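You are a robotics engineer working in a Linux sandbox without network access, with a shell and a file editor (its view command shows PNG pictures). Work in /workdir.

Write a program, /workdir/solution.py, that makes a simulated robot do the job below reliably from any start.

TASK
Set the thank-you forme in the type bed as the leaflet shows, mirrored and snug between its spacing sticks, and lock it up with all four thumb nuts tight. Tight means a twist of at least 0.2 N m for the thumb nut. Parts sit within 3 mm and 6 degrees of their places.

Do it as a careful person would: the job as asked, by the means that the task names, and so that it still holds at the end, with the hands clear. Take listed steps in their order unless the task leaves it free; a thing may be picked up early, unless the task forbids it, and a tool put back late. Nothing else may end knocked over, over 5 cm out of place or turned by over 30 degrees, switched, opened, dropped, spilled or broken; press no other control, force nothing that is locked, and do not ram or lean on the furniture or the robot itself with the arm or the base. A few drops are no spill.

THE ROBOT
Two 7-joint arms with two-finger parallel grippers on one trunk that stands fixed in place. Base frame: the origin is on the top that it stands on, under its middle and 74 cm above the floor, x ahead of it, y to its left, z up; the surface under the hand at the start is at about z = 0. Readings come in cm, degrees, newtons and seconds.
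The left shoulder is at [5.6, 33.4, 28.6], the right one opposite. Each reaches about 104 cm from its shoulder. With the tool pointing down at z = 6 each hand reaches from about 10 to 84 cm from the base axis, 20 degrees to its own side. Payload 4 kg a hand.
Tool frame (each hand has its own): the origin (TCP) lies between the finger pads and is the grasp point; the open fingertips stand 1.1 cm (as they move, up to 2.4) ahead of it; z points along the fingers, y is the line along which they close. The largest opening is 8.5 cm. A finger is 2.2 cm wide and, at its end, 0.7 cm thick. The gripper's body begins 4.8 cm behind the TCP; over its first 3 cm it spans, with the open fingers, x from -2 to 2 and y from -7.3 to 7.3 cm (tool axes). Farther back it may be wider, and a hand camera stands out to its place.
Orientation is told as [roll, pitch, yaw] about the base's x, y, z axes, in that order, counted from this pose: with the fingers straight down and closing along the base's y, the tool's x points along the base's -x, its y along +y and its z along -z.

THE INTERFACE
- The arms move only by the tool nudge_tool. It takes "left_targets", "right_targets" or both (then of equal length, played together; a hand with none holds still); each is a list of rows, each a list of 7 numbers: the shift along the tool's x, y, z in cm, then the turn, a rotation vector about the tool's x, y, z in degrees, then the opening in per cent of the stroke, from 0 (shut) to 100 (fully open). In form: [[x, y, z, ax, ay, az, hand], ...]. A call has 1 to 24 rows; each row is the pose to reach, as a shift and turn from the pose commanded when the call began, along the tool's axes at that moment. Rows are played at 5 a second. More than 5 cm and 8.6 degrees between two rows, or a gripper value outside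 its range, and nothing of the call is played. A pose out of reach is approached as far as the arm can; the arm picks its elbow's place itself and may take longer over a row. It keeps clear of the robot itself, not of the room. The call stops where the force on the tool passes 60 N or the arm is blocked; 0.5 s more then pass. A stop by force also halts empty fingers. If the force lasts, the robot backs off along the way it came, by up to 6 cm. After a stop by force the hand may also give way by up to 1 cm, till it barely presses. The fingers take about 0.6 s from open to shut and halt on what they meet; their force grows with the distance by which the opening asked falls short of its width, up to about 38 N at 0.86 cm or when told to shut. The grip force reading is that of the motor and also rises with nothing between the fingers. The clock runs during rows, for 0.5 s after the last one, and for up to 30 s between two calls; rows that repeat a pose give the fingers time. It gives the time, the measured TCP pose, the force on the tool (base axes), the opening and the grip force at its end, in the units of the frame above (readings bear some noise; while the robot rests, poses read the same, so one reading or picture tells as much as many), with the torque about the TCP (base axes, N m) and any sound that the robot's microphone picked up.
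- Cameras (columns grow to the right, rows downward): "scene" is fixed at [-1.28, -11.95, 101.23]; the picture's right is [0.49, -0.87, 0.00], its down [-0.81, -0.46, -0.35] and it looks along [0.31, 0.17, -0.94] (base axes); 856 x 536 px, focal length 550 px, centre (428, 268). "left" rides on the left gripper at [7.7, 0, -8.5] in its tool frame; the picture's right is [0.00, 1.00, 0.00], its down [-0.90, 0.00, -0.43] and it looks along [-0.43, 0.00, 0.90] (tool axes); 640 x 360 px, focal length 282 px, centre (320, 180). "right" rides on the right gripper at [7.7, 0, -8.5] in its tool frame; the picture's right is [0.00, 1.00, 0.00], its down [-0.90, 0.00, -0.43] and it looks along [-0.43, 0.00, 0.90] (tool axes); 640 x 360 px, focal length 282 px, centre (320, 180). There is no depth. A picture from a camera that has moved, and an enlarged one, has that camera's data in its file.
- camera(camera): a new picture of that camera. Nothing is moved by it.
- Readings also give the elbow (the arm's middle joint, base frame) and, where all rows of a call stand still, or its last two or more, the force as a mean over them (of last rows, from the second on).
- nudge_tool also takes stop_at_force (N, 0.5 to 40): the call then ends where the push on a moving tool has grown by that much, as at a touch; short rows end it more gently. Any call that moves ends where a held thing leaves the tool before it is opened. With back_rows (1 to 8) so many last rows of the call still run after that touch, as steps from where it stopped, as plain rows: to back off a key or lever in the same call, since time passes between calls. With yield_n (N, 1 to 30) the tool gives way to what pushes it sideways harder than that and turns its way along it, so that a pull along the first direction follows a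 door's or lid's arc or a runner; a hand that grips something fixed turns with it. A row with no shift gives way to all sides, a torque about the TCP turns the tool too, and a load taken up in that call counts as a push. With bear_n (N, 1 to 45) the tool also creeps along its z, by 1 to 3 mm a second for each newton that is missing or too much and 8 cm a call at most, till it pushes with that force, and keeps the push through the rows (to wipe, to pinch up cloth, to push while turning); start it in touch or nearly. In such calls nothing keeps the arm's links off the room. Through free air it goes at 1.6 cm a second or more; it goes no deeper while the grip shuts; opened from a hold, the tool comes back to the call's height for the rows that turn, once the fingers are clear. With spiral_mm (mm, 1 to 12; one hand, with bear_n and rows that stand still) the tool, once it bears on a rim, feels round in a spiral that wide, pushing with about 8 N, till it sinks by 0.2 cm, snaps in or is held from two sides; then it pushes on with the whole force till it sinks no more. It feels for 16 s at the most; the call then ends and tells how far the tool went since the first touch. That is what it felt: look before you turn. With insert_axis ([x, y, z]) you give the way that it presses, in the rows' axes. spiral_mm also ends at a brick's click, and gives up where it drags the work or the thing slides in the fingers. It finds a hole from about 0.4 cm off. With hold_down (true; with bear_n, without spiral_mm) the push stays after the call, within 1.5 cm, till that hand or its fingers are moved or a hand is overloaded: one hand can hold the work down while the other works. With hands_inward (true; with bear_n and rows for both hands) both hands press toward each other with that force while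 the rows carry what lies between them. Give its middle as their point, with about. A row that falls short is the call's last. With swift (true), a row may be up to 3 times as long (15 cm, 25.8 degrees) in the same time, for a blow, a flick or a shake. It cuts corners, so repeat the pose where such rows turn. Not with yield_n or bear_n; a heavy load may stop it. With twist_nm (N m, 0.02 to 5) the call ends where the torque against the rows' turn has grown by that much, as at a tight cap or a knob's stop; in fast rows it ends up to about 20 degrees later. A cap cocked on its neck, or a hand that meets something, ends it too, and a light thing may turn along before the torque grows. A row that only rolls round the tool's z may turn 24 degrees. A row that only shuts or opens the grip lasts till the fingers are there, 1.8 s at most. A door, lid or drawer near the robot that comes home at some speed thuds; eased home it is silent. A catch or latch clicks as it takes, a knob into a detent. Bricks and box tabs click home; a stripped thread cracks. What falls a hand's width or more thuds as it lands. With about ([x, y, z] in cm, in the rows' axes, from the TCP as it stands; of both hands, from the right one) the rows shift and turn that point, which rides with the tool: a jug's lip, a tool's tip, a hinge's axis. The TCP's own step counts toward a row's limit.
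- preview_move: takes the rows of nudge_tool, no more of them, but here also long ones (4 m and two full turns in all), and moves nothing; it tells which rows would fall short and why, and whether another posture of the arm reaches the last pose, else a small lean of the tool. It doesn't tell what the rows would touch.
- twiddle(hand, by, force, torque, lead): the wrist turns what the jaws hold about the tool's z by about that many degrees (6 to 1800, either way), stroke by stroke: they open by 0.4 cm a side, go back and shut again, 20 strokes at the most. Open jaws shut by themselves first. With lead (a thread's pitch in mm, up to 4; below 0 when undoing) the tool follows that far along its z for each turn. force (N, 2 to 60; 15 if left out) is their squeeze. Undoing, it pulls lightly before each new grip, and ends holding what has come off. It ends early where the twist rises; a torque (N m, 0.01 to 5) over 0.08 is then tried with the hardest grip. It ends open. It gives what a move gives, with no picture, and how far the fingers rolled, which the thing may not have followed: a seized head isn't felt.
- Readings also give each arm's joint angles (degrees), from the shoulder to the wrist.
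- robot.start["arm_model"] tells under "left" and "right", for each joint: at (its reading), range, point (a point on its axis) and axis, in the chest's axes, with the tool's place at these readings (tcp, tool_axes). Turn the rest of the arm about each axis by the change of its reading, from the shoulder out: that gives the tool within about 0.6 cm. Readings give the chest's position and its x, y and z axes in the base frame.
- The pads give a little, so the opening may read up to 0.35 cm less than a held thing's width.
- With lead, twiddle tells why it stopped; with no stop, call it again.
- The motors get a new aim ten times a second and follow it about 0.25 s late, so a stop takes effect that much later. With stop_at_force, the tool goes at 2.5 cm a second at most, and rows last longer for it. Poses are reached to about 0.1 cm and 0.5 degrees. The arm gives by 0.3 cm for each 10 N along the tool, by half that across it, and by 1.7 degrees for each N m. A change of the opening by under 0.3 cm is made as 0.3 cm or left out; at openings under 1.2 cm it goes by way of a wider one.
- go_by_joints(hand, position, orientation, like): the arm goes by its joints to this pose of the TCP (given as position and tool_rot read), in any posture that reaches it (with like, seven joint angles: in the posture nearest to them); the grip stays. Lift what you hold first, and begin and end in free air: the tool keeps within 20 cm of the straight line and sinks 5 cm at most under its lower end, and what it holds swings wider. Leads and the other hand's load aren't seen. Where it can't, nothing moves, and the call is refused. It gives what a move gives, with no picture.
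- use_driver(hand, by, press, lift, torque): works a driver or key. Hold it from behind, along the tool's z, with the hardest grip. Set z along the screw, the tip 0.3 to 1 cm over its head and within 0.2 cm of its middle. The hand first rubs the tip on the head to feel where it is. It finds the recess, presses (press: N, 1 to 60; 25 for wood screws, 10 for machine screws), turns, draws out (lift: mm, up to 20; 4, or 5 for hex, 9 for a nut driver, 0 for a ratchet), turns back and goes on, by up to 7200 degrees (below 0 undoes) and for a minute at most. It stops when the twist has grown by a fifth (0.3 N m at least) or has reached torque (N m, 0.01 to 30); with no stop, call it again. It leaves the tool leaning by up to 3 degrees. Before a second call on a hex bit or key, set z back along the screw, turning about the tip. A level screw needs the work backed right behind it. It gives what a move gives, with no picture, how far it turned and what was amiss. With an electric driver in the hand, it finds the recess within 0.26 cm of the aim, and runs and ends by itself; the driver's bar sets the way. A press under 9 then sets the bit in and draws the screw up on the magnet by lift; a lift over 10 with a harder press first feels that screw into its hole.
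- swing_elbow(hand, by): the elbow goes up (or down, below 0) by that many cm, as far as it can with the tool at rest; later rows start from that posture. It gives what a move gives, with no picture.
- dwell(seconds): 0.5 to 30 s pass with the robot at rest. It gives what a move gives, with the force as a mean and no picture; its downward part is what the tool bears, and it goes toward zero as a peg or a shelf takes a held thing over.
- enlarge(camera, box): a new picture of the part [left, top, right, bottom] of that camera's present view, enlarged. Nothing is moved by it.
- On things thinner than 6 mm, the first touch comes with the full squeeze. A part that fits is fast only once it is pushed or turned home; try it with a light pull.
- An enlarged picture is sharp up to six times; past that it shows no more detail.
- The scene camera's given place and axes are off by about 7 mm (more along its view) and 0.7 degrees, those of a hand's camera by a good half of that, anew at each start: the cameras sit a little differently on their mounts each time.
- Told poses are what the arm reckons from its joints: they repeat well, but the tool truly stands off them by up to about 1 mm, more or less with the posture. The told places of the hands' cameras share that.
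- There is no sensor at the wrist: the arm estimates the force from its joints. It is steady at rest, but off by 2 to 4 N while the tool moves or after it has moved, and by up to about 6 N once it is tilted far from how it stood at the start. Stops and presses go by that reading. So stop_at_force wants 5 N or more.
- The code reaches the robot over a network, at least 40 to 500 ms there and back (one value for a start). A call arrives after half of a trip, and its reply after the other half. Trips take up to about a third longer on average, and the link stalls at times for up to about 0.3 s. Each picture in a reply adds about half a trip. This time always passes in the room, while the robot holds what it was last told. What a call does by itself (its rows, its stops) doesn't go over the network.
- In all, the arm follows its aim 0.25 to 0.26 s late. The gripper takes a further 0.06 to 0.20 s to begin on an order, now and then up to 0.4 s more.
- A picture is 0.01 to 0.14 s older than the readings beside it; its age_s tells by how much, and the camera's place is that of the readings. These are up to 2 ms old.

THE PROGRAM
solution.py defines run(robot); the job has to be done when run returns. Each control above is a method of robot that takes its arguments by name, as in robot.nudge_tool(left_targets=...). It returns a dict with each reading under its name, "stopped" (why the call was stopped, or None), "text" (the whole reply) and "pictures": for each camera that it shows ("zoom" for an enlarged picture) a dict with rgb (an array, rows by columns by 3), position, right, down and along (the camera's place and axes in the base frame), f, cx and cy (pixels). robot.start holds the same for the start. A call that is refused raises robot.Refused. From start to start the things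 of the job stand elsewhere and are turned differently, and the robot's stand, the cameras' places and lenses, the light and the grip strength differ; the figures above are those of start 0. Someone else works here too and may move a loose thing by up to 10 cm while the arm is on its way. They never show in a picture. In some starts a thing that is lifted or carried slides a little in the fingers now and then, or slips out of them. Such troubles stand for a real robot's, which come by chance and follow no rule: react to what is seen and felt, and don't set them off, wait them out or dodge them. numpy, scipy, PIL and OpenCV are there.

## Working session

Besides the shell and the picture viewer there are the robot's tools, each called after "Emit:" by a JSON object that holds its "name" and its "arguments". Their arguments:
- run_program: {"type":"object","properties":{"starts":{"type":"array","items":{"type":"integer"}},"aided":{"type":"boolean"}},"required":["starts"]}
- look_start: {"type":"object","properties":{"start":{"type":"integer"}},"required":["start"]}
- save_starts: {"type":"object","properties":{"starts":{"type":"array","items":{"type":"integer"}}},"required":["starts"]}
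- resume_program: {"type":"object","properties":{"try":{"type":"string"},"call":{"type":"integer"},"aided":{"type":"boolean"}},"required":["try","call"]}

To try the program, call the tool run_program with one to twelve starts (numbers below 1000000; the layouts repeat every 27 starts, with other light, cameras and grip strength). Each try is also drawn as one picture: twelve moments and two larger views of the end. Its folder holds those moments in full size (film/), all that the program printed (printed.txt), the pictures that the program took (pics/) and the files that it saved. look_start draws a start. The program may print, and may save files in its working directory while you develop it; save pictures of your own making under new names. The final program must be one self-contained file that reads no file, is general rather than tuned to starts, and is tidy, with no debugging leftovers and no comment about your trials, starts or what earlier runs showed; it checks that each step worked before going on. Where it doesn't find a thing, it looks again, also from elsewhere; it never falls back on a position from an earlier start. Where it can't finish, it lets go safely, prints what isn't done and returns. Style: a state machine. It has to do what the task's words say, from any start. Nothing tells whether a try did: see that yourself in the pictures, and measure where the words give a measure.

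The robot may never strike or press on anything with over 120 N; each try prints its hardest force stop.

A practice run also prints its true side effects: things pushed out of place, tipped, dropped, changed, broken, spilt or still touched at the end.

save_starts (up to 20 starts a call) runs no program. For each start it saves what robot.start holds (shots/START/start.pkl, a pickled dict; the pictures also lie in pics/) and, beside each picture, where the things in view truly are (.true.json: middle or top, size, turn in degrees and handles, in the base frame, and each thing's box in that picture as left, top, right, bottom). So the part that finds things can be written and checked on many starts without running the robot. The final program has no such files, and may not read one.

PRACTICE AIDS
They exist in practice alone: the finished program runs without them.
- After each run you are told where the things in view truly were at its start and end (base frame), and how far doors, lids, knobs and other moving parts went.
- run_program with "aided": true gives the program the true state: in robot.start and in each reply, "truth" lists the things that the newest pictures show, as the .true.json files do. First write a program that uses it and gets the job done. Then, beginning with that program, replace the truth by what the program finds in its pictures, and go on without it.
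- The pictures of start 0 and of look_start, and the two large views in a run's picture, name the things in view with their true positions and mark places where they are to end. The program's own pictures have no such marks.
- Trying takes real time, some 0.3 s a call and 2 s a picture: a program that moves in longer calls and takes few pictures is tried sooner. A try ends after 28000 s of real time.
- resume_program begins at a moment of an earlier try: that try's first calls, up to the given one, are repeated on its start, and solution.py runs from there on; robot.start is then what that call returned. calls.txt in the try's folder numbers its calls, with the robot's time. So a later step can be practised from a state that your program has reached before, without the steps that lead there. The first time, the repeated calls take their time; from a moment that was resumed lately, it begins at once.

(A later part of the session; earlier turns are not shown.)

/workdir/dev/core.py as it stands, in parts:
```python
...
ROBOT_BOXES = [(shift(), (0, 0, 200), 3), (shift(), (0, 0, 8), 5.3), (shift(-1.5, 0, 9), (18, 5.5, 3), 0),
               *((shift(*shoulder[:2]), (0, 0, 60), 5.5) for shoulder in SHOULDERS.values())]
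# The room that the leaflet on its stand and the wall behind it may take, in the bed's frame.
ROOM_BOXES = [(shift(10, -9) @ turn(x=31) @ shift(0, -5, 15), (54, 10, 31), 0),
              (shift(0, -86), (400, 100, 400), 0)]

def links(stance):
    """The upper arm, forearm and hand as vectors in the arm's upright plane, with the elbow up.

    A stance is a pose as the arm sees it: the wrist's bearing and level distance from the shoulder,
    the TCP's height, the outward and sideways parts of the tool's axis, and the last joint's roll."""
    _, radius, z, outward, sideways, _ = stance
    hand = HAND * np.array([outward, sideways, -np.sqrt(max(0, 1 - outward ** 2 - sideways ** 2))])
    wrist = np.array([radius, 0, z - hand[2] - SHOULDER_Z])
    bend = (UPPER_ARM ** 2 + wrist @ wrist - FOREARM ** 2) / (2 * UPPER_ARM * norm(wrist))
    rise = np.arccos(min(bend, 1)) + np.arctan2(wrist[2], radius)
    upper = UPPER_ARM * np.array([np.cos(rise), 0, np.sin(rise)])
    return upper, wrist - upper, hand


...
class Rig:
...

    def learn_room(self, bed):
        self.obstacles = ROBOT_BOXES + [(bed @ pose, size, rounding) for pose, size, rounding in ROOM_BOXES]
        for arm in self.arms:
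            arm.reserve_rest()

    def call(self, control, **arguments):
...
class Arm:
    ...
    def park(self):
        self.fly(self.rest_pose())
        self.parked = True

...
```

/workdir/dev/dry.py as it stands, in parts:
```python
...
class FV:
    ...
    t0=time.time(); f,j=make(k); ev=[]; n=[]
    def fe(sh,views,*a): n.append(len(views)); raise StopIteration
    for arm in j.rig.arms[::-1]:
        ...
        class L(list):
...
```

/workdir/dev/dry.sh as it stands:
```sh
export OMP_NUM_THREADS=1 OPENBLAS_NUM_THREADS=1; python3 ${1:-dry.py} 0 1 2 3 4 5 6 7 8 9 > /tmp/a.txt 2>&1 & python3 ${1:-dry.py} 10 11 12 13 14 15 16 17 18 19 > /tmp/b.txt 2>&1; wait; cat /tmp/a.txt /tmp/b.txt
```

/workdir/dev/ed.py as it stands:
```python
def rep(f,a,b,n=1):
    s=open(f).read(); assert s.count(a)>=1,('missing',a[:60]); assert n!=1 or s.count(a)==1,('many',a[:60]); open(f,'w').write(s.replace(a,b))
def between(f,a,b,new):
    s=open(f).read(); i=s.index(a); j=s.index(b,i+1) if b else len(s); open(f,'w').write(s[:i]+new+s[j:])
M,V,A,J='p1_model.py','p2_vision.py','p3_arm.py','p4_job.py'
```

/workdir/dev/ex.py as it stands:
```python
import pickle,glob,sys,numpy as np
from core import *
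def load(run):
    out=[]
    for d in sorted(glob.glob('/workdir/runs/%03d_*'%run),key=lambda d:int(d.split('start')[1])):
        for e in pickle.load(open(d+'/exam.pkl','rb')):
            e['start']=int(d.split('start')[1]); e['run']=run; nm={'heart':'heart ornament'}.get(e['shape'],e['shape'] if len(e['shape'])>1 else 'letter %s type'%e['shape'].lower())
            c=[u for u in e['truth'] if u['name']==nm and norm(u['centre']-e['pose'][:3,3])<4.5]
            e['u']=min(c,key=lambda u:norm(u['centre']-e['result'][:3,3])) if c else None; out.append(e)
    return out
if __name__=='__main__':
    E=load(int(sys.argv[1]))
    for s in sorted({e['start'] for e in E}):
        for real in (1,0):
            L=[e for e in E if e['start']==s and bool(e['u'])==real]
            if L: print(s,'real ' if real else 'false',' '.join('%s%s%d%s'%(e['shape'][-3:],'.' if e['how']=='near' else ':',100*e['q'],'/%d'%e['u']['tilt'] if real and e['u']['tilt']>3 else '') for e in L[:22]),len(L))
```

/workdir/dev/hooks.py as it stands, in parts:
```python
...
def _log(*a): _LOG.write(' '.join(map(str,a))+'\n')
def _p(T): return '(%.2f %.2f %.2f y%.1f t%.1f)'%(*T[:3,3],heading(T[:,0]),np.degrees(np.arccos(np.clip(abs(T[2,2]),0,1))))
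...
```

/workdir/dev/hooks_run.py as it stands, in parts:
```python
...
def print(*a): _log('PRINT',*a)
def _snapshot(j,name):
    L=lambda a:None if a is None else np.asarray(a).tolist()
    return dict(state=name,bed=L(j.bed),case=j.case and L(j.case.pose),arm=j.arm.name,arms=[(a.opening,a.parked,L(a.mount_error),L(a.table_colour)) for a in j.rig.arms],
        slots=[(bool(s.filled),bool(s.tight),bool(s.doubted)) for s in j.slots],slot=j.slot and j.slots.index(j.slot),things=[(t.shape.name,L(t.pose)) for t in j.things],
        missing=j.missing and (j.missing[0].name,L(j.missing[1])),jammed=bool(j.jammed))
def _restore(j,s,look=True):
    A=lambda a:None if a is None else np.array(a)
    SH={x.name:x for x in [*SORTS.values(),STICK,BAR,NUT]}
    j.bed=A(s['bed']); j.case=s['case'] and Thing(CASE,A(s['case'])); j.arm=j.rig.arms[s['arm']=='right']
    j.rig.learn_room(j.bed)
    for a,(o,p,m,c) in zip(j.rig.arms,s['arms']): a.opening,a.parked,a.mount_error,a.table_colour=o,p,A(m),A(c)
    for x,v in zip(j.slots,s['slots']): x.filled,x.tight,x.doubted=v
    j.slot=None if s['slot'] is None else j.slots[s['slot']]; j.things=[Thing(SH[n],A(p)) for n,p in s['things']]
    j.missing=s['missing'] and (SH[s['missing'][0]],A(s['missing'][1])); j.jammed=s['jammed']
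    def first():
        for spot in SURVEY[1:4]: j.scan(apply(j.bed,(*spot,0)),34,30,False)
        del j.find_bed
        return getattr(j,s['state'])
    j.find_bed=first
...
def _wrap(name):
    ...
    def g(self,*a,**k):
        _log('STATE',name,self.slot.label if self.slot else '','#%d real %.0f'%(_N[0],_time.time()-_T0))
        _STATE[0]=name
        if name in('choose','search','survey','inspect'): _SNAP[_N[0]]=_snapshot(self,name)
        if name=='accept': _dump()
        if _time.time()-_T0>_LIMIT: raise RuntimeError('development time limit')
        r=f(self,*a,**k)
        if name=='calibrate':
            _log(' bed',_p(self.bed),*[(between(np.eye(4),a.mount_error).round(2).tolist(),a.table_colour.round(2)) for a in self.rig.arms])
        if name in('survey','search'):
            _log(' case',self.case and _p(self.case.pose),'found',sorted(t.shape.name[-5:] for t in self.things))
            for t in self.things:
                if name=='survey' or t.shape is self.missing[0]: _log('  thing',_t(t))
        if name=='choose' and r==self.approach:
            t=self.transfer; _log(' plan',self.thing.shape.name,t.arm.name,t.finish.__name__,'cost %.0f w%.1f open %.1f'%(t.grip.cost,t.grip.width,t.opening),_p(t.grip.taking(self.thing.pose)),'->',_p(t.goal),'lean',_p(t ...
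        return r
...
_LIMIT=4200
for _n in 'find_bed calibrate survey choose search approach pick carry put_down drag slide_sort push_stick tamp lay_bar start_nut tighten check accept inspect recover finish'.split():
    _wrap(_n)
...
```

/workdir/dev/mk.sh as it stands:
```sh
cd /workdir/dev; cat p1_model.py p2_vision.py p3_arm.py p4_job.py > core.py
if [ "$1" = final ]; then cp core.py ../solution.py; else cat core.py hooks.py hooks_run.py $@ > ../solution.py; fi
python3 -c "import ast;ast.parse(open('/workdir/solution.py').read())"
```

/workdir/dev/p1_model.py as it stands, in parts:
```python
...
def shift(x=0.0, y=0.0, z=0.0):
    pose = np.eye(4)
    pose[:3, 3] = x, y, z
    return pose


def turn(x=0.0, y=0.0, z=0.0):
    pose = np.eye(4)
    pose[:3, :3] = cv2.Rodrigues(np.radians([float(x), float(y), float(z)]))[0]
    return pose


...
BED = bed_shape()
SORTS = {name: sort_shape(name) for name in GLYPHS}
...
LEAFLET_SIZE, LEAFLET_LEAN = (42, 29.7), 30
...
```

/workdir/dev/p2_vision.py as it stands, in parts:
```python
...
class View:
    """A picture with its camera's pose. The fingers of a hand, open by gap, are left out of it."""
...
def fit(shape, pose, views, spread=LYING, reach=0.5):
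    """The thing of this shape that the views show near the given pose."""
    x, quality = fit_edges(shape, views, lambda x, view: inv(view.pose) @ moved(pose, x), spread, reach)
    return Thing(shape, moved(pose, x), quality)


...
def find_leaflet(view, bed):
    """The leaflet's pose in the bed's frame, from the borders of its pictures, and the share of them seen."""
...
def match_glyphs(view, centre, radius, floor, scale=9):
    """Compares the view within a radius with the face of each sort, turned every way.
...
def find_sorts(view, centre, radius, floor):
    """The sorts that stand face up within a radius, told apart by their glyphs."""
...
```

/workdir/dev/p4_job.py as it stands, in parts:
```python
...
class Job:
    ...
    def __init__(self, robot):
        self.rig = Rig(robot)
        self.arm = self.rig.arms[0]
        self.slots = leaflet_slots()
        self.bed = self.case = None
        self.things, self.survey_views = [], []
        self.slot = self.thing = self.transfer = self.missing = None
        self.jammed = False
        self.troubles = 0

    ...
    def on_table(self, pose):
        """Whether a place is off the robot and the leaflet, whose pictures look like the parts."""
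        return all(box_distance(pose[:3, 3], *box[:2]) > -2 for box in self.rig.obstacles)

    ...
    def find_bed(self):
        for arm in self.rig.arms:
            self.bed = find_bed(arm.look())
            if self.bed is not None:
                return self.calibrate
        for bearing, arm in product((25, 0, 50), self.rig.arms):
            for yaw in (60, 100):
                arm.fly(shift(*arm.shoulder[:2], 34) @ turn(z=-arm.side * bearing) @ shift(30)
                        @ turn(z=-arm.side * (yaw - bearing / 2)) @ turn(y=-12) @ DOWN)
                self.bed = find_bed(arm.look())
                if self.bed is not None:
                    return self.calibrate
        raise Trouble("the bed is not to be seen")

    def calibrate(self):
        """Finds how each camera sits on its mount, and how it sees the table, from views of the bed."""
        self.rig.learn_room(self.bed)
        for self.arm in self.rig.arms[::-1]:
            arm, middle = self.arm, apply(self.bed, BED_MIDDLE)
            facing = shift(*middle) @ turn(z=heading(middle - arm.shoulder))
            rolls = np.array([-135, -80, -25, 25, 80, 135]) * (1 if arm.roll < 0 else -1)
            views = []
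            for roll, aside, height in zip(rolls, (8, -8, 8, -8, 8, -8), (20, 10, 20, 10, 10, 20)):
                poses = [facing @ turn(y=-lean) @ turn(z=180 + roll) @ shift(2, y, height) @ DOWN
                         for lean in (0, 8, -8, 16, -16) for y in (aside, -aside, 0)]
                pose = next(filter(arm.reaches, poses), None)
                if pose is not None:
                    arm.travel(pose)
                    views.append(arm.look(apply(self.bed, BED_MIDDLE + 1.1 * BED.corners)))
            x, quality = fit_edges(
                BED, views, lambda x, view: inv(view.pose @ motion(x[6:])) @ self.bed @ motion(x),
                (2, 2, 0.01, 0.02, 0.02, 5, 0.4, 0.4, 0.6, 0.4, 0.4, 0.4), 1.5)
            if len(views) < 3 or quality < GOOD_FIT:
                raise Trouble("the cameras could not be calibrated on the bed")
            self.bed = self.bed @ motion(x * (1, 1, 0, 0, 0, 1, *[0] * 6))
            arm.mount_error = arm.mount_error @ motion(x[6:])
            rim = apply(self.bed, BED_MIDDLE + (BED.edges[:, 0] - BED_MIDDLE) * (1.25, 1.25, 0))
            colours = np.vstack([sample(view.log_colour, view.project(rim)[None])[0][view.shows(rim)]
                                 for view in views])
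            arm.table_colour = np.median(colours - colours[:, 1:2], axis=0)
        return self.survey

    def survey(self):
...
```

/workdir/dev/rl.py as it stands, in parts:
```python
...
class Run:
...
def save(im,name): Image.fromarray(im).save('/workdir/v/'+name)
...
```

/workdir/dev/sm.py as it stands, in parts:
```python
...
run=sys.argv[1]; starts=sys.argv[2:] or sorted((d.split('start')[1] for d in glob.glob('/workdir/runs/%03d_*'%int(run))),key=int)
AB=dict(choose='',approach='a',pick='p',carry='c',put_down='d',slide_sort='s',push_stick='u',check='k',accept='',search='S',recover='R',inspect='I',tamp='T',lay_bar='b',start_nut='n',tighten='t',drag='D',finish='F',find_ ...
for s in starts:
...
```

View /workdir/v/a.png

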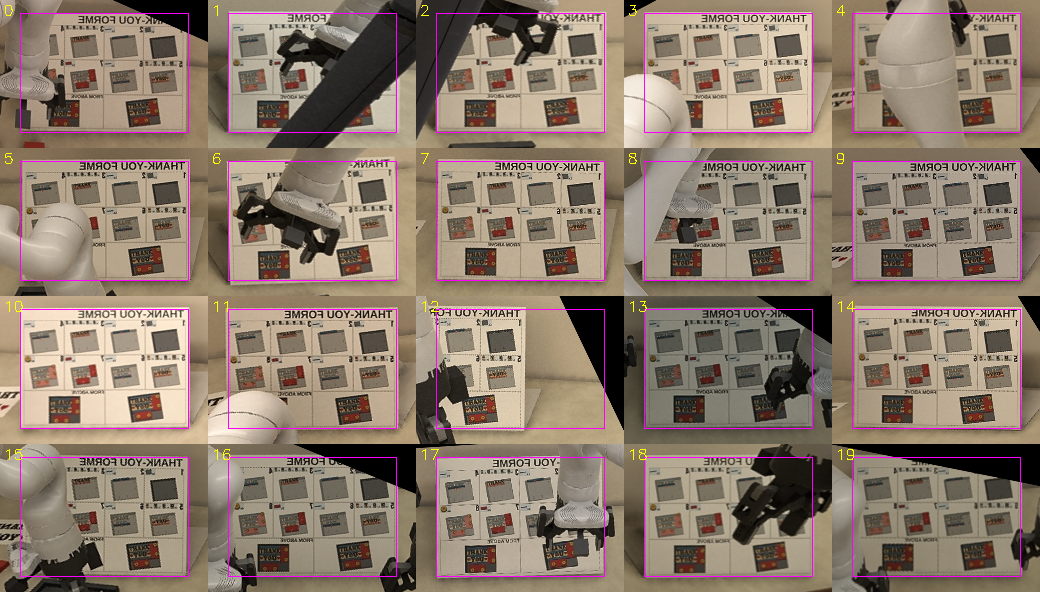

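```bash
cd /workdir/dev && cat > e.py <<'EOF'
from ed import *
between(A,"# The room that the leaflet on its stand","def links",'''WALL_Y = -36          # in the bed's frame


''')
rep(A,'''    def learn_room(self, bed):
        self.obstacles = ROBOT_BOXES + [(bed @ pose, size, rounding) for pose, size, rounding in ROOM_BOXES]
''','''    def learn_room(self, bed, leaflet, share_seen):
        """Adds the leaflet's stand, wider if little of it was seen, and the wall behind it to the obstacles."""
        width, height = np.add(LEAFLET_SIZE, (2 if share_seen > 0.6 else 40, 1))
        self.obstacles = ROBOT_BOXES + [(bed @ leaflet @ shift(0, -20, height / 2), (width, 40, height), 0.5),
                                        (bed @ shift(0, WALL_Y - 50), (400, 100, 400), 0)]
''')
rep(J,"        self.bed = self.case = None\n","        self.bed = self.leaflet = self.case = None\n")
rep(J,"                return self.calibrate\n","                return self.find_leaflet\n",2)
rep(J,'''    def calibrate(self):''','''    def find_leaflet(self):
        """Locates the leaflet with the scene camera, and once more with the arms out of its view."""
        for _ in range(2):
            view = View(self.rig.call("camera", camera="scene")["pictures"]["scene"])
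            self.leaflet = find_leaflet(view, self.bed)
            self.rig.learn_room(self.bed, *self.leaflet)
            for arm in self.rig.arms:
                arm.park()
        return self.calibrate

    def calibrate(self):''')
rep(J,"        self.rig.learn_room(self.bed)\n","")
rep(J,'''axis=0)
        return self.survey''','''axis=0)
        self.rig.learn_room(self.bed, *self.leaflet)
        return self.survey''')
rep(J,"*box[:2]) > -2 for box in self.rig.obstacles","*box[:2]) > -0.5 for box in self.rig.obstacles")
rep('hooks_run.py',"j.rig.learn_room(j.bed)","j.leaflet=(A(s['leaflet'][0]),s['leaflet'][1]); j.rig.learn_room(j.bed,*j.leaflet)")
rep('hooks_run.py',"jammed=bool(j.jammed))","jammed=bool(j.jammed),leaflet=(L(j.leaflet[0]),float(j.leaflet[1])))")
rep('hooks_run.py',"'find_bed calibrate","'find_bed find_leaflet calibrate")
rep('hooks_run.py',"            _log(' bed',_p","            _log(' leaflet',_p(self.leaflet[0]),self.leaflet[1]); _log(' bed',_p")
rep('dry.py',"j.rig.learn_room(j.bed)","j.leaflet=(find_leaflet(View(pickle.load(open('/workdir/shots/%d/start.pkl'%k,'rb'))['pictures']['scene']),bed)[0]@shift(-20*(k==12)),1); j.rig.learn_room(j.bed,*j.leaflet)")
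rep('dry.py',"    def fe(sh","    for a in j.rig.arms: a.park()\n    def fe(sh")
rep('sm.py',"find_bed='f',","find_bed='f',find_leaflet='',")
EOF
python3 e.py; sh mk.sh; grep -n "return self.find_leaflet" p4_job.py; (sh dry.sh > /tmp/dry.txt 2>&1 &) ; cat sl.sh; grep -B1 "^ seen None" ../runs/013_start{1,11,4,7,5}/log.txt | grep look | cut -c9-60 | tr '\n' ' '; awk '/STATE lay_bar side/,/STATE search/' ../runs/013_start11/log.txt | cut -c1-150 | head -24;  awk '/STATE tighten thumb nut 1/,/STATE search/' ../runs/013_start11/log.txt | cut -c1-170 | head -20
```

```text
513:                return self.find_leaflet
520:                    return self.find_leaflet
# sl.sh run from to : log lines between call numbers
awk -v a=$2 -v b=$3 '{if(match($0,/^   #[0-9]+/)){n=substr($0,5,RLENGTH-4)+0}} n>=a&&n<=b' /workdir/runs/$1/log.txt | sed -e 's/; the commanded pose.*//' -e 's/stopped in row/ST/' -e "s/'stop_at_force'/F/" -e 's/the force on the tool changed by as much as was asked.*/touch/' | cut -c1-${4:-190}
013_start1/log.txt-   #79 look right f341 013_start1/log.txt-   #197 look left f786 013_start11/log.txt-   #147 look left f812 013_start11/log.txt-   #185 look left f816 013_start11/log.txt-   #223 look left f811 013_start11/log.txt-   #261 look left f811 013_start11/log.txt-   #299 look left f811 013_start11/log.txt-   #337 look left f816 013_start11/log.txt-   #463 look left f805 013_start4/log.txt-   #482 look left f798 013_start7/log.txt-   #161 look left f784 013_start5/log.txt-   #405 look left f823 013_start5/log.txt-   #964 look left f699 STATE lay_bar side lock bar #718 real 1352
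   #719 look right f371
  fit look_at_bed bed [0.02, -0.14, 0.02, 0.0, 0.0, 0.17] q0.89
   #720 nudge r n4 {'stop_at_force': 10} [48.29,18.07,6.52] [0.0,0.0,134.9] [1.4,0.8,-2.7] 4.99 q [  2  50  69 -95] t1193  
    H [-0.01, -0.03, 1.92] tilt 0 at [48.3, 18.1, 4.6] F 36.4
   #721 nudge r n9 {'stop_at_force': 10} [48.3,17.98,5.55] [-0.1,0.0,134.9] [0.5,-0.2,-1.5] 4.99 q [  2  50  68 -95] t1195  
    H [-0.09, -0.08, 1.95] tilt 0 at [48.3, 18.1, 3.6] F 36.7
   #722 nudge r n3 {'stop_at_force': 10} [48.3,17.98,5.56] [-0.1,0.0,134.9] [0.3,-0.4,-1.4] 4.99 q [  2  50  68 -95] t1197  
    H [-0.09, -0.08, 1.96] tilt 0 at [48.3, 18.1, 3.6] F 36.8
   #723 nudge r n3  [48.3,17.99,5.57] [-0.1,0.0,134.9] [0.6,-0.4,-0.4] 5.44 q [  2  50  68 -95] t1198  
   #724 nudge r n7  [48.25,17.99,13.56] [-0.1,0.0,134.9] [1.0,-1.0,-0.2] 5.44 q [  2  45  78 -95] t1200  
STATE check side lock bar #724 real 1366
   #725 look right f454
  fit look_at_bed bed [0.17, -0.04, 0.05, 0.0, 0.0, -0.08] q0.78
   #726 look right f567
  fit sees_placed lock bar [-0.17, 0.11, -0.01, -0.0, -0.0, -0.19] q0.74
STATE search side lock bar #726 real 1367
STATE tighten thumb nut 1 #834 real 1772
   #835 nudge l n3  [51.48,16.85,13.54] [-0.2,-0.2,164.9] [0.1,0.4,-1.0] 3.52 q [-7 93 53 -9] t1485  
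   #836 nudge l n5  [51.45,16.77,7.57] [0.3,0.2,164.9] [1.5,0.2,-0.1] 3.52 q [-7 97 44 -9] t1487  
   #837 nudge l n7 {'stop_at_force': 10} [51.43,16.8,5.61] [-0.2,0.2,165.4] [0.8,0.1,-0.4] 3.52 q [ -6  98  41 -10] t1489  
   #838 twidd l n0 {'by': 1800, 'lead': 1, 'torque': 0.4} [51.51,16.59,5.46] [0.9,0.3,-45.0] [-0.1,0.8,-1.4] 3.84 q [-53  97  57 162] t1552  {'fingers rolled': 930.0, 'st
   #839 nudge l n3 {'stop_at_force': 10} [51.48,16.83,5.54] [-0.2,0.3,-44.9] [-0.4,0.2,-1.7] 3.84 q [-54  96  58 163] t1554  
   #840 twidd l n0 {'by': 1800, 'lead': 1, 'torque': 0.4} [51.5,16.67,5.27] [-0.1,0.6,-45.0] [-1.3,0.0,-0.2] 3.79 q [-54  96  58 163] t1626  {'fingers rolled': 900.0, 'st
   #841 nudge l n3 {'stop_at_force': 10} [51.4,16.75,5.62] [-0.2,-0.4,-45.0] [-1.4,-0.1,0.0] 3.79 q [-54  97  57 163] t1627  
   #842 twidd l n0 {'by': 1800, 'lead': 1, 'torque': 0.4} [52.07,16.69,5.19] [0.3,0.2,-164.9] [0.4,-0.5,-1.2] 0.0 q [-46  96  52 -72] t1698 the grip shut on nothing {'fin
   #843 nudge l n8  [52.08,16.7,13.17] [0.3,0.2,-164.9] [1.4,0.3,-0.9] 0.0 q [-51  92  62 -67] t1701  
STATE check thumb nut 1 #843 real 2136
   #844 look left f384
  fit look_at_bed bed [-0.31, 0.31, 0.01, 0.0, -0.0, 0.07] q0.31
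   #845 look left f897
  fit sees_placed thumb nut [-0.01, 0.04, 0.55, -0.01, 0.0, 0.0] q0.14
  fit sees_placed thumb nut [-0.01, 0.06, -0.01, -0.01, 0.0, 0.0] q0.16
STATE search thumb nut 1 #845 real 2138
```

```bash
cd /workdir/dev && sh sl.sh 013_start11 823 833 170; grep -h twidd ../runs/013_start11/log.txt | cut -c120-330; python3 - <<'EOF'
from exv import *
R=Run(13,11); R1=Run(13,1)
ims=[R.view(n).rgb for n in (147,463,833,834,844,845)]+[R1.view(79).rgb,R1.view(197).rgb,Run(13,4).view(482).rgb]
ims=[cv2.resize(i,(512,288),interpolation=cv2.INTER_AREA).astype(np.uint8) for i in ims]
save(np.vstack([np.hstack(ims[i:i+3]) for i in (0,3,6)]),'a.png')
EOF
```

```text
   #823 nudge l n3  [26.21,-14.84,2.9] [-0.4,0.0,178.0] [-0.1,-0.1,-0.4] 2.52 q [  0  90  43 -65] t1466  
STATE carry thumb nut 1 #823 real 1753
   #824 nudge l n6  [26.23,-14.78,7.46] [-0.4,0.0,178.0] [-0.5,-0.1,-1.6] 2.52 q [  0  89  48 -65] t1468  
   #825 nudge l n11  [42.41,-1.38,7.45] [-0.1,-0.1,171.4] [1.0,0.0,-2.2] 2.52 q [ -4  93  46 -38] t1471  
   #826 nudge l n11  [51.41,16.76,7.44] [-0.2,-0.2,165.5] [0.4,-0.5,-2.1] 2.52 q [ -6  97  44 -10] t1474  
   #827 look left f827
  fit measure_hold thumb nut [-0.0, 0.04, 0.0, -0.02, 0.11, -0.0] q0.96
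  fit measure_hold thumb nut [-0.0, 0.04, 0.0, -0.02, 0.02, -0.0] q0.98
 hold thumb nut (51.39 16.74 5.34 y15.5 t0.3) q0.00 
STATE start_nut thumb nut 1 #827 real 1761
   #828 look left f381
  fit look_at_bed bed [0.01, -0.02, 0.02, -0.0, 0.0, -0.06] q0.65
   #829 nudge l n4 {F: 10} [51.57,16.78,6.74] [0.3,-0.2,165.5] [0.9,-0.5,-2.1] 2.52 q [ -7  97  43 -10] t1476  
   #830 nudge l n8 {F: 10} [51.45,16.7,5.79] [-0.1,0.3,165.4] [0.7,-0.7,-2.6] 2.52 q [ -6  98  41 -11] t1479  
   #831 nudge l n3  [51.45,16.7,5.79] [-0.1,0.3,165.4] [0.7,-0.2,-0.4] 2.92 q [ -6  98  41 -11] t1481  
   #832 nudge l n7  [51.46,16.7,13.85] [-0.1,0.3,165.4] [-0.1,1.0,-2.0] 2.92 q [ -7  94  53 -10] t1483  
STATE check thumb nut 1 #832 real 1771
   #833 look left f385
  fit look_at_bed bed [-0.01, 0.09, 0.01, -0.0, -0.0, 0.06] q0.75
3  97  57 162] t1552  {'fingers rolled': 930.0, 'strokes': 6}
4  96  58 163] t1626  {'fingers rolled': 900.0, 'strokes': 6}
6  96  52 -72] t1698 the grip shut on nothing {'fingers rolled': 431.0, 'strokes': 6}
```

View /workdir/v/a.png

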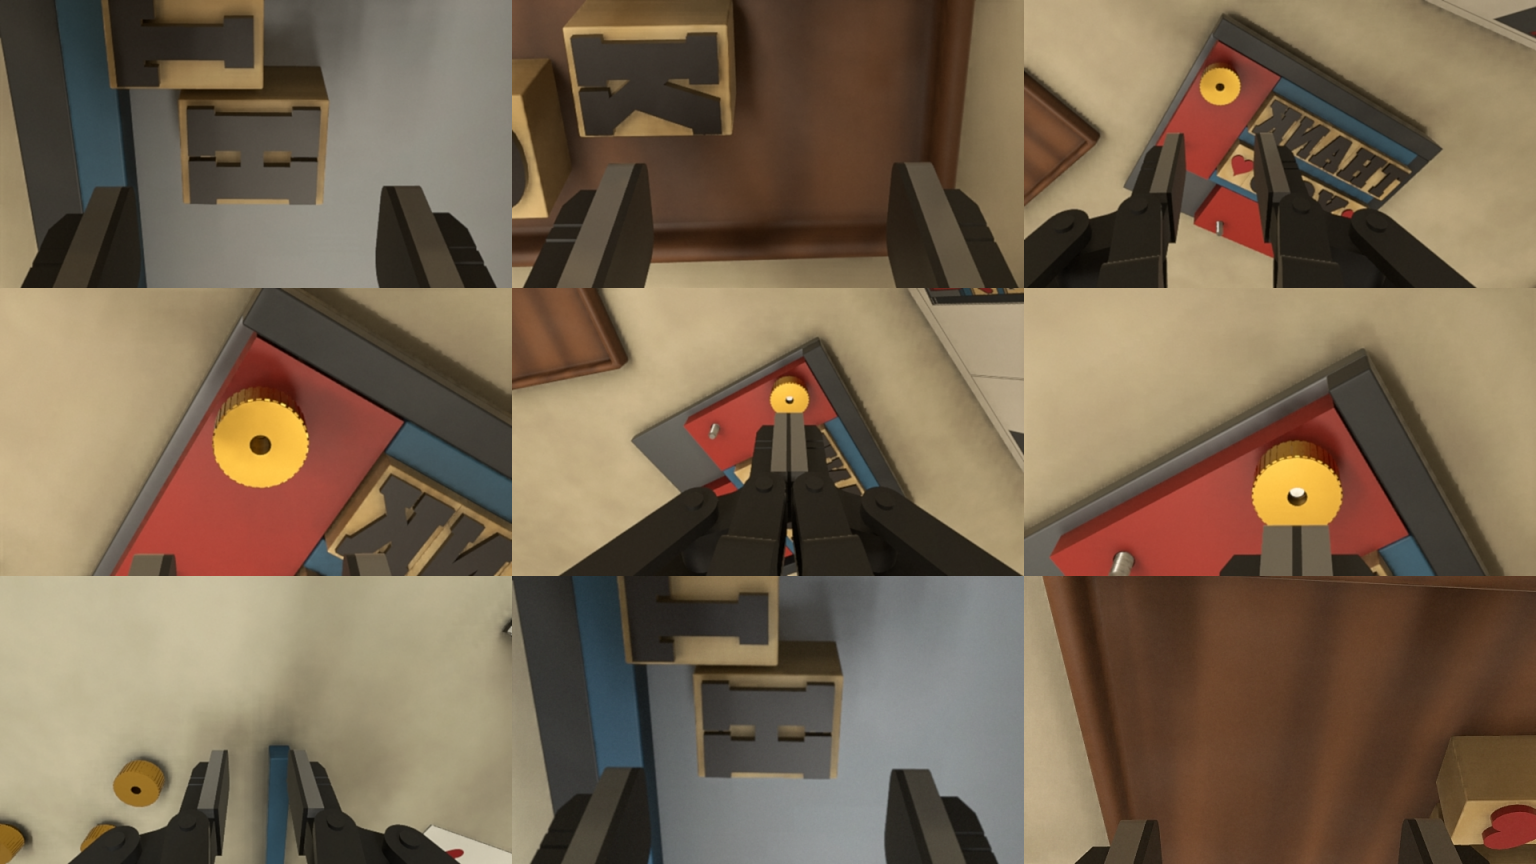

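```bash
cd /workdir/dev && python3 - <<'EOF'
from exv import *
R=Run(13,11)
for n in (833,844): print([(u['name'][7:9],u['centre'],u['yaw']) for u in R.m[n]['truth'] if u['name'] in('letter t type','letter k type','lock bar')])
for n in (833,844):
    v=R.view(n); t=fit(BED,R.m[n]['bed'],[v],(1,1,.03,.02,.02,3),1.5); print(t.quality,between(R.m[n]['bed'],t.pose).round(2))
v=R.view(147); u=[u for u in R.m[147]['truth'] if u['name']=='letter h type'][0]; print(u['centre'])
for r in match_glyphs(v,np.array(u['centre']),1.2,lambda p:1): print([(m.shape.name,round(float(m.quality),2)) for m in r])
t=fit(SORTS['H'],shift(*u['centre'])@turn(z=45),[v]); print(t.quality)
print([(t.shape.name,t.quality) for t in find_sorts(v,np.array(u['centre']),1.2,lambda p:1)])
EOF
grep -h twidd ../runs/013_start{4,8}/log.txt ../runs/012_start{1,3}/log.txt | sed 's/.*torque.: 0.4}//; s/q \[.*\] t/t/' | cut -c1-190 | awk 'NR%3!=1'; cat /tmp/dry.txt | cut -c1-200
```

```text
[('t ', [39.8, 6.2, 2.2], -135.0), ('k ', [47.2, 13.6, 2.2], -135.0), ('r', [48.3, 18.1, 1.7], 135.0), ('r', [36.4, 17.1, 1.7], -135.0)]
[('t ', [38.2, 5.6, 2.2], -135.0), ('k ', [45.6, 13.0, 2.2], -135.0), ('r', [46.7, 17.4, 1.7], 135.0), ('r', [34.8, 16.5, 1.7], -135.0)]
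0.7392883696687047 [ 0.05 -0.26  0.    0.   -0.   -0.01]
0.8720126448181852 [-1.75  0.53  0.01  0.   -0.   -0.23]
[40.7, 9.3, 2.2]
[('T', 0.62), ('heart', 0.6), ('heart', 0.6), ('A', 0.59)]
[('heart', 0.59)]
0.7726777740818068
[]
 [39.69,8.14,5.47] [0.7,-0.2,29.8] [-0.8,-0.3,1.3] 3.8 t1194  {'fingers rolled': 900.0, 'strokes': 6}
 [39.66,8.16,5.68] [-0.4,-0.4,163.8] [-0.2,-0.8,0.7] 3.72 t1253 the twist at the wrist rose to the torque asked for {'fingers rolled': 372.0, 'strokes': 6}
 [33.31,8.17,5.59] [0.6,0.6,29.6] [-1.0,-0.3,-0.5] 3.8 t1762  {'fingers rolled': 900.0, 'strokes': 6}
 [33.21,8.17,5.6] [0.1,0.6,-176.8] [0.0,-0.5,-0.9] 3.8 t1842  {'fingers rolled': 685.0, 'strokes': 7}
 [27.41,1.09,5.41] [-0.5,-0.1,-100.2] [-0.3,0.8,-2.8] 3.8 t2044  {'fingers rolled': 940.0, 'strokes': 6}
 [27.4,1.12,5.36] [-0.2,-0.2,-100.2] [1.1,-0.2,-4.8] 3.8 t2116  {'fingers rolled': 900.0, 'strokes': 6}
 [27.46,-5.31,5.36] [-0.1,-0.5,9.5] [-0.1,-0.3,-0.4] 3.84 t2271  {'fingers rolled': 950.0, 'strokes': 6}
 [27.48,-5.31,5.35] [0.1,0.3,9.1] [-0.3,-1.2,-0.7] 3.8 t2343  {'fingers rolled': 900.0, 'strokes': 6}
 [39.63,8.24,5.32] [0.3,-0.2,29.5] [-1.2,0.4,-0.7] 3.79 t1072  {'fingers rolled': 930.0, 'strokes': 6}
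 [39.54,8.2,5.32] [0.5,-0.3,28.9] [-0.7,-0.9,-0.5] 3.79 t1144  {'fingers rolled': 900.0, 'strokes': 6}
 [33.23,8.24,5.36] [0.5,0.2,29.9] [-0.9,-0.3,1.8] 3.76 t1290  {'fingers rolled': 930.0, 'strokes': 6}
 [33.22,8.22,5.43] [0.8,0.3,29.1] [-0.8,0.2,-0.3] 3.76 t1363  {'fingers rolled': 900.0, 'strokes': 6}
 [27.33,1.13,5.33] [-0.3,0.5,19.8] [-1.0,-0.2,-0.9] 3.79 t1699  {'fingers rolled': 910.0, 'strokes': 6}
 [27.41,1.14,5.25] [0.1,0.8,19.3] [-2.3,-0.5,-1.9] 3.79 t1772  {'fingers rolled': 900.0, 'strokes': 6}
 [27.36,-5.32,5.47] [0.5,0.2,-90.2] [-0.9,1.1,0.0] 3.76 t3397  {'fingers rolled': 930.0, 'strokes': 6}
 [27.32,-5.32,5.45] [0.5,0.2,-90.7] [-0.1,0.5,1.3] 3.76 t3470  {'fingers rolled': 900.0, 'strokes': 6}
 [47.93,20.25,5.43] [0.3,-0.3,65.6] [0.8,1.4,-0.2] 3.77 t843  {'fingers rolled': 880.0, 'strokes': 6}
 [47.87,20.2,5.09] [-0.7,-0.2,65.6] [0.7,-0.1,0.5] 3.77 t915  {'fingers rolled': 900.0, 'strokes': 6}
 [43.42,24.78,5.4] [0.3,-0.1,74.8] [-0.8,1.0,-0.1] 3.77 t1062  {'fingers rolled': 870.0, 'strokes': 6}
 [43.38,24.74,5.01] [0.2,-0.2,74.5] [0.7,0.5,-0.4] 3.77 t1136  {'fingers rolled': 900.0, 'strokes': 6}
 [43.4,24.81,4.71] [-0.1,-0.3,-71.8] [0.2,0.3,-0.3] 3.77 t1312  {'fingers rolled': 535.0, 'strokes': 10}
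 [43.5,24.75,4.73] [0.2,-0.5,164.2] [0.4,2.2,-0.9] 3.77 t1377  {'fingers rolled': 458.0, 'strokes': 8}
 [34.3,23.88,5.37] [-0.1,-0.6,64.5] [-0.1,0.8,-0.1] 3.81 t1541  {'fingers rolled': 910.0, 'strokes': 6}
 [34.26,23.86,5.19] [-0.9,-1.0,64.7] [-0.3,1.7,-0.2] 3.81 t1612  {'fingers rolled': 900.0, 'strokes': 6}
 [29.82,19.35,5.44] [1.0,0.1,55.1] [0.9,2.0,-1.3] 3.84 t1802  {'fingers rolled': 920.0, 'strokes': 6}
 [29.75,19.31,5.17] [0.2,-0.1,54.7] [1.2,1.1,-0.8] 3.81 t1874  {'fingers rolled': 900.0, 'strokes': 6}
 [51.45,30.79,5.46] [0.3,-0.7,-35.7] [-1.1,-0.1,1.0] 3.76 t829  {'fingers rolled': 920.0, 'strokes': 6}
 [51.44,30.81,5.35] [0.0,-0.2,-35.9] [-1.4,1.4,0.6] 3.76 t901  {'fingers rolled': 900.0, 'strokes': 6}
 [46.96,35.3,5.5] [0.7,0.6,-34.9] [-1.5,1.8,0.1] 3.76 t1179  {'stops so far': 1, 'fingers rolled': 950.0, 'strokes': 6}
 [46.93,35.28,5.34] [1.0,0.3,-35.1] [-1.3,1.3,0.6] 3.76 t1251  {'stops so far': 1, 'fingers rolled': 900.0, 'strokes': 6}
 [37.78,34.45,5.41] [0.3,-0.3,-44.5] [-1.0,0.5,0.9] 3.76 t1434  {'stops so far': 1, 'fingers rolled': 960.0, 'strokes': 6}
 [37.82,34.46,5.15] [-0.3,-0.6,-45.2] [-0.5,1.3,1.7] 3.76 t1505  {'stops so far': 1, 'fingers rolled': 900.0, 'strokes': 6}
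 [37.77,34.46,5.35] [-0.2,-0.1,-44.0] [-1.3,1.1,1.4] 3.76 t1646  {'stops so far': 1, 'fingers rolled': 820.0, 'strokes': 6}
 [37.81,34.4,5.42] [-0.2,0.2,90.8] [-1.1,0.9,1.9] 3.72 t1719 the twist at the wrist rose to the torque asked for {'stops so far': 1, 'fingers rolled': 372.0, 'strokes': 7}
 [33.26,29.95,5.29] [0.7,0.6,-55.9] [-1.2,0.3,0.9] 3.76 t1924  {'stops so far': 1, 'fingers rolled': 900.0, 'strokes': 6}
 [33.29,29.92,5.25] [-0.5,-0.6,103.7] [-0.4,0.3,0.7] 3.72 t1995  {'stops so far': 1, 'fingers rolled': 548.0, 'strokes': 7}
0 [6, 6] rows 3211 minc 1.9@2509 up 0.22@39 t19 park [16.0, -60.0] N:r5 art:r15
Traceback (most recent call last):
  File "/workdir/dev/dry.py", line 50, in <module>
    t0=time.time(); f,j=make(k); ev=[]; n=[]
                        ~~~~^^^
  File "/workdir/dev/dry.py", line 29, in make
    j.bed=bed; j.case=Thing(CASE,case); j.leaflet=(find_leaflet(View(pickle.load(open('/workdir/shots/%d/start.pkl'%k,'rb'))['pictures']['scene']),bed)[0]@shift(-20*(k==12)),1); j.rig.learn_room(j.bed
                                                   ~~~~~~~~~~~~^^^^^^^^^^^^^^^^^^^^^^^^^^^^^^^^^^^^^^^^^^^^^^^^^^^^^^^^^^^^^^^^^^^^^^^^^^^^^^^^^^^^^^^^
  File "/workdir/dev/core.py", line 532, in find_leaflet
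    seen = fit(BED, bed, [view], (2, 2, 0.02, 0.05, 0.05, 1), 2.5)
  File "/workdir/dev/core.py", line 502, in fit
    x, quality = fit_edges(shape, views, lambda x, view: inv(view.pose) @ moved(pose, x), spread, reach)
                 ~~~~~~~~~^^^^^^^^^^^^^^^^^^^^^^^^^^^^^^^^^^^^^^^^^^^^^^^^^^^^^^^^^^^^^^^^^^^^^^^^^^^^^^
  File "/workdir/dev/dry.py", line 52, in fe
    def fe(sh,views,*a): n.append(len(views)); raise StopIteration
                                               ^^^^^^^^^^^^^^^^^^^
StopIteration
10 [6, 6] rows 2959 minc 0.6@2165 up 0.25@324 t16 park [33.0, -43.0] H:l5 art:l5 art:l5 ick:r20 nut:l20>20
Traceback (most recent call last):
  File "/workdir/dev/dry.py", line 50, in <module>
    t0=time.time(); f,j=make(k); ev=[]; n=[]
                        ~~~~^^^
  File "/workdir/dev/dry.py", line 29, in make
    j.bed=bed; j.case=Thing(CASE,case); j.leaflet=(find_leaflet(View(pickle.load(open('/workdir/shots/%d/start.pkl'%k,'rb'))['pictures']['scene']),bed)[0]@shift(-20*(k==12)),1); j.rig.learn_room(j.bed
                                                   ~~~~~~~~~~~~^^^^^^^^^^^^^^^^^^^^^^^^^^^^^^^^^^^^^^^^^^^^^^^^^^^^^^^^^^^^^^^^^^^^^^^^^^^^^^^^^^^^^^^^
  File "/workdir/dev/core.py", line 532, in find_leaflet
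    seen = fit(BED, bed, [view], (2, 2, 0.02, 0.05, 0.05, 1), 2.5)
  File "/workdir/dev/core.py", line 502, in fit
    x, quality = fit_edges(shape, views, lambda x, view: inv(view.pose) @ moved(pose, x), spread, reach)
                 ~~~~~~~~~^^^^^^^^^^^^^^^^^^^^^^^^^^^^^^^^^^^^^^^^^^^^^^^^^^^^^^^^^^^^^^^^^^^^^^^^^^^^^^
  File "/workdir/dev/dry.py", line 52, in fe
    def fe(sh,views,*a): n.append(len(views)); raise StopIteration
                                               ^^^^^^^^^^^^^^^^^^^
StopIteration
```

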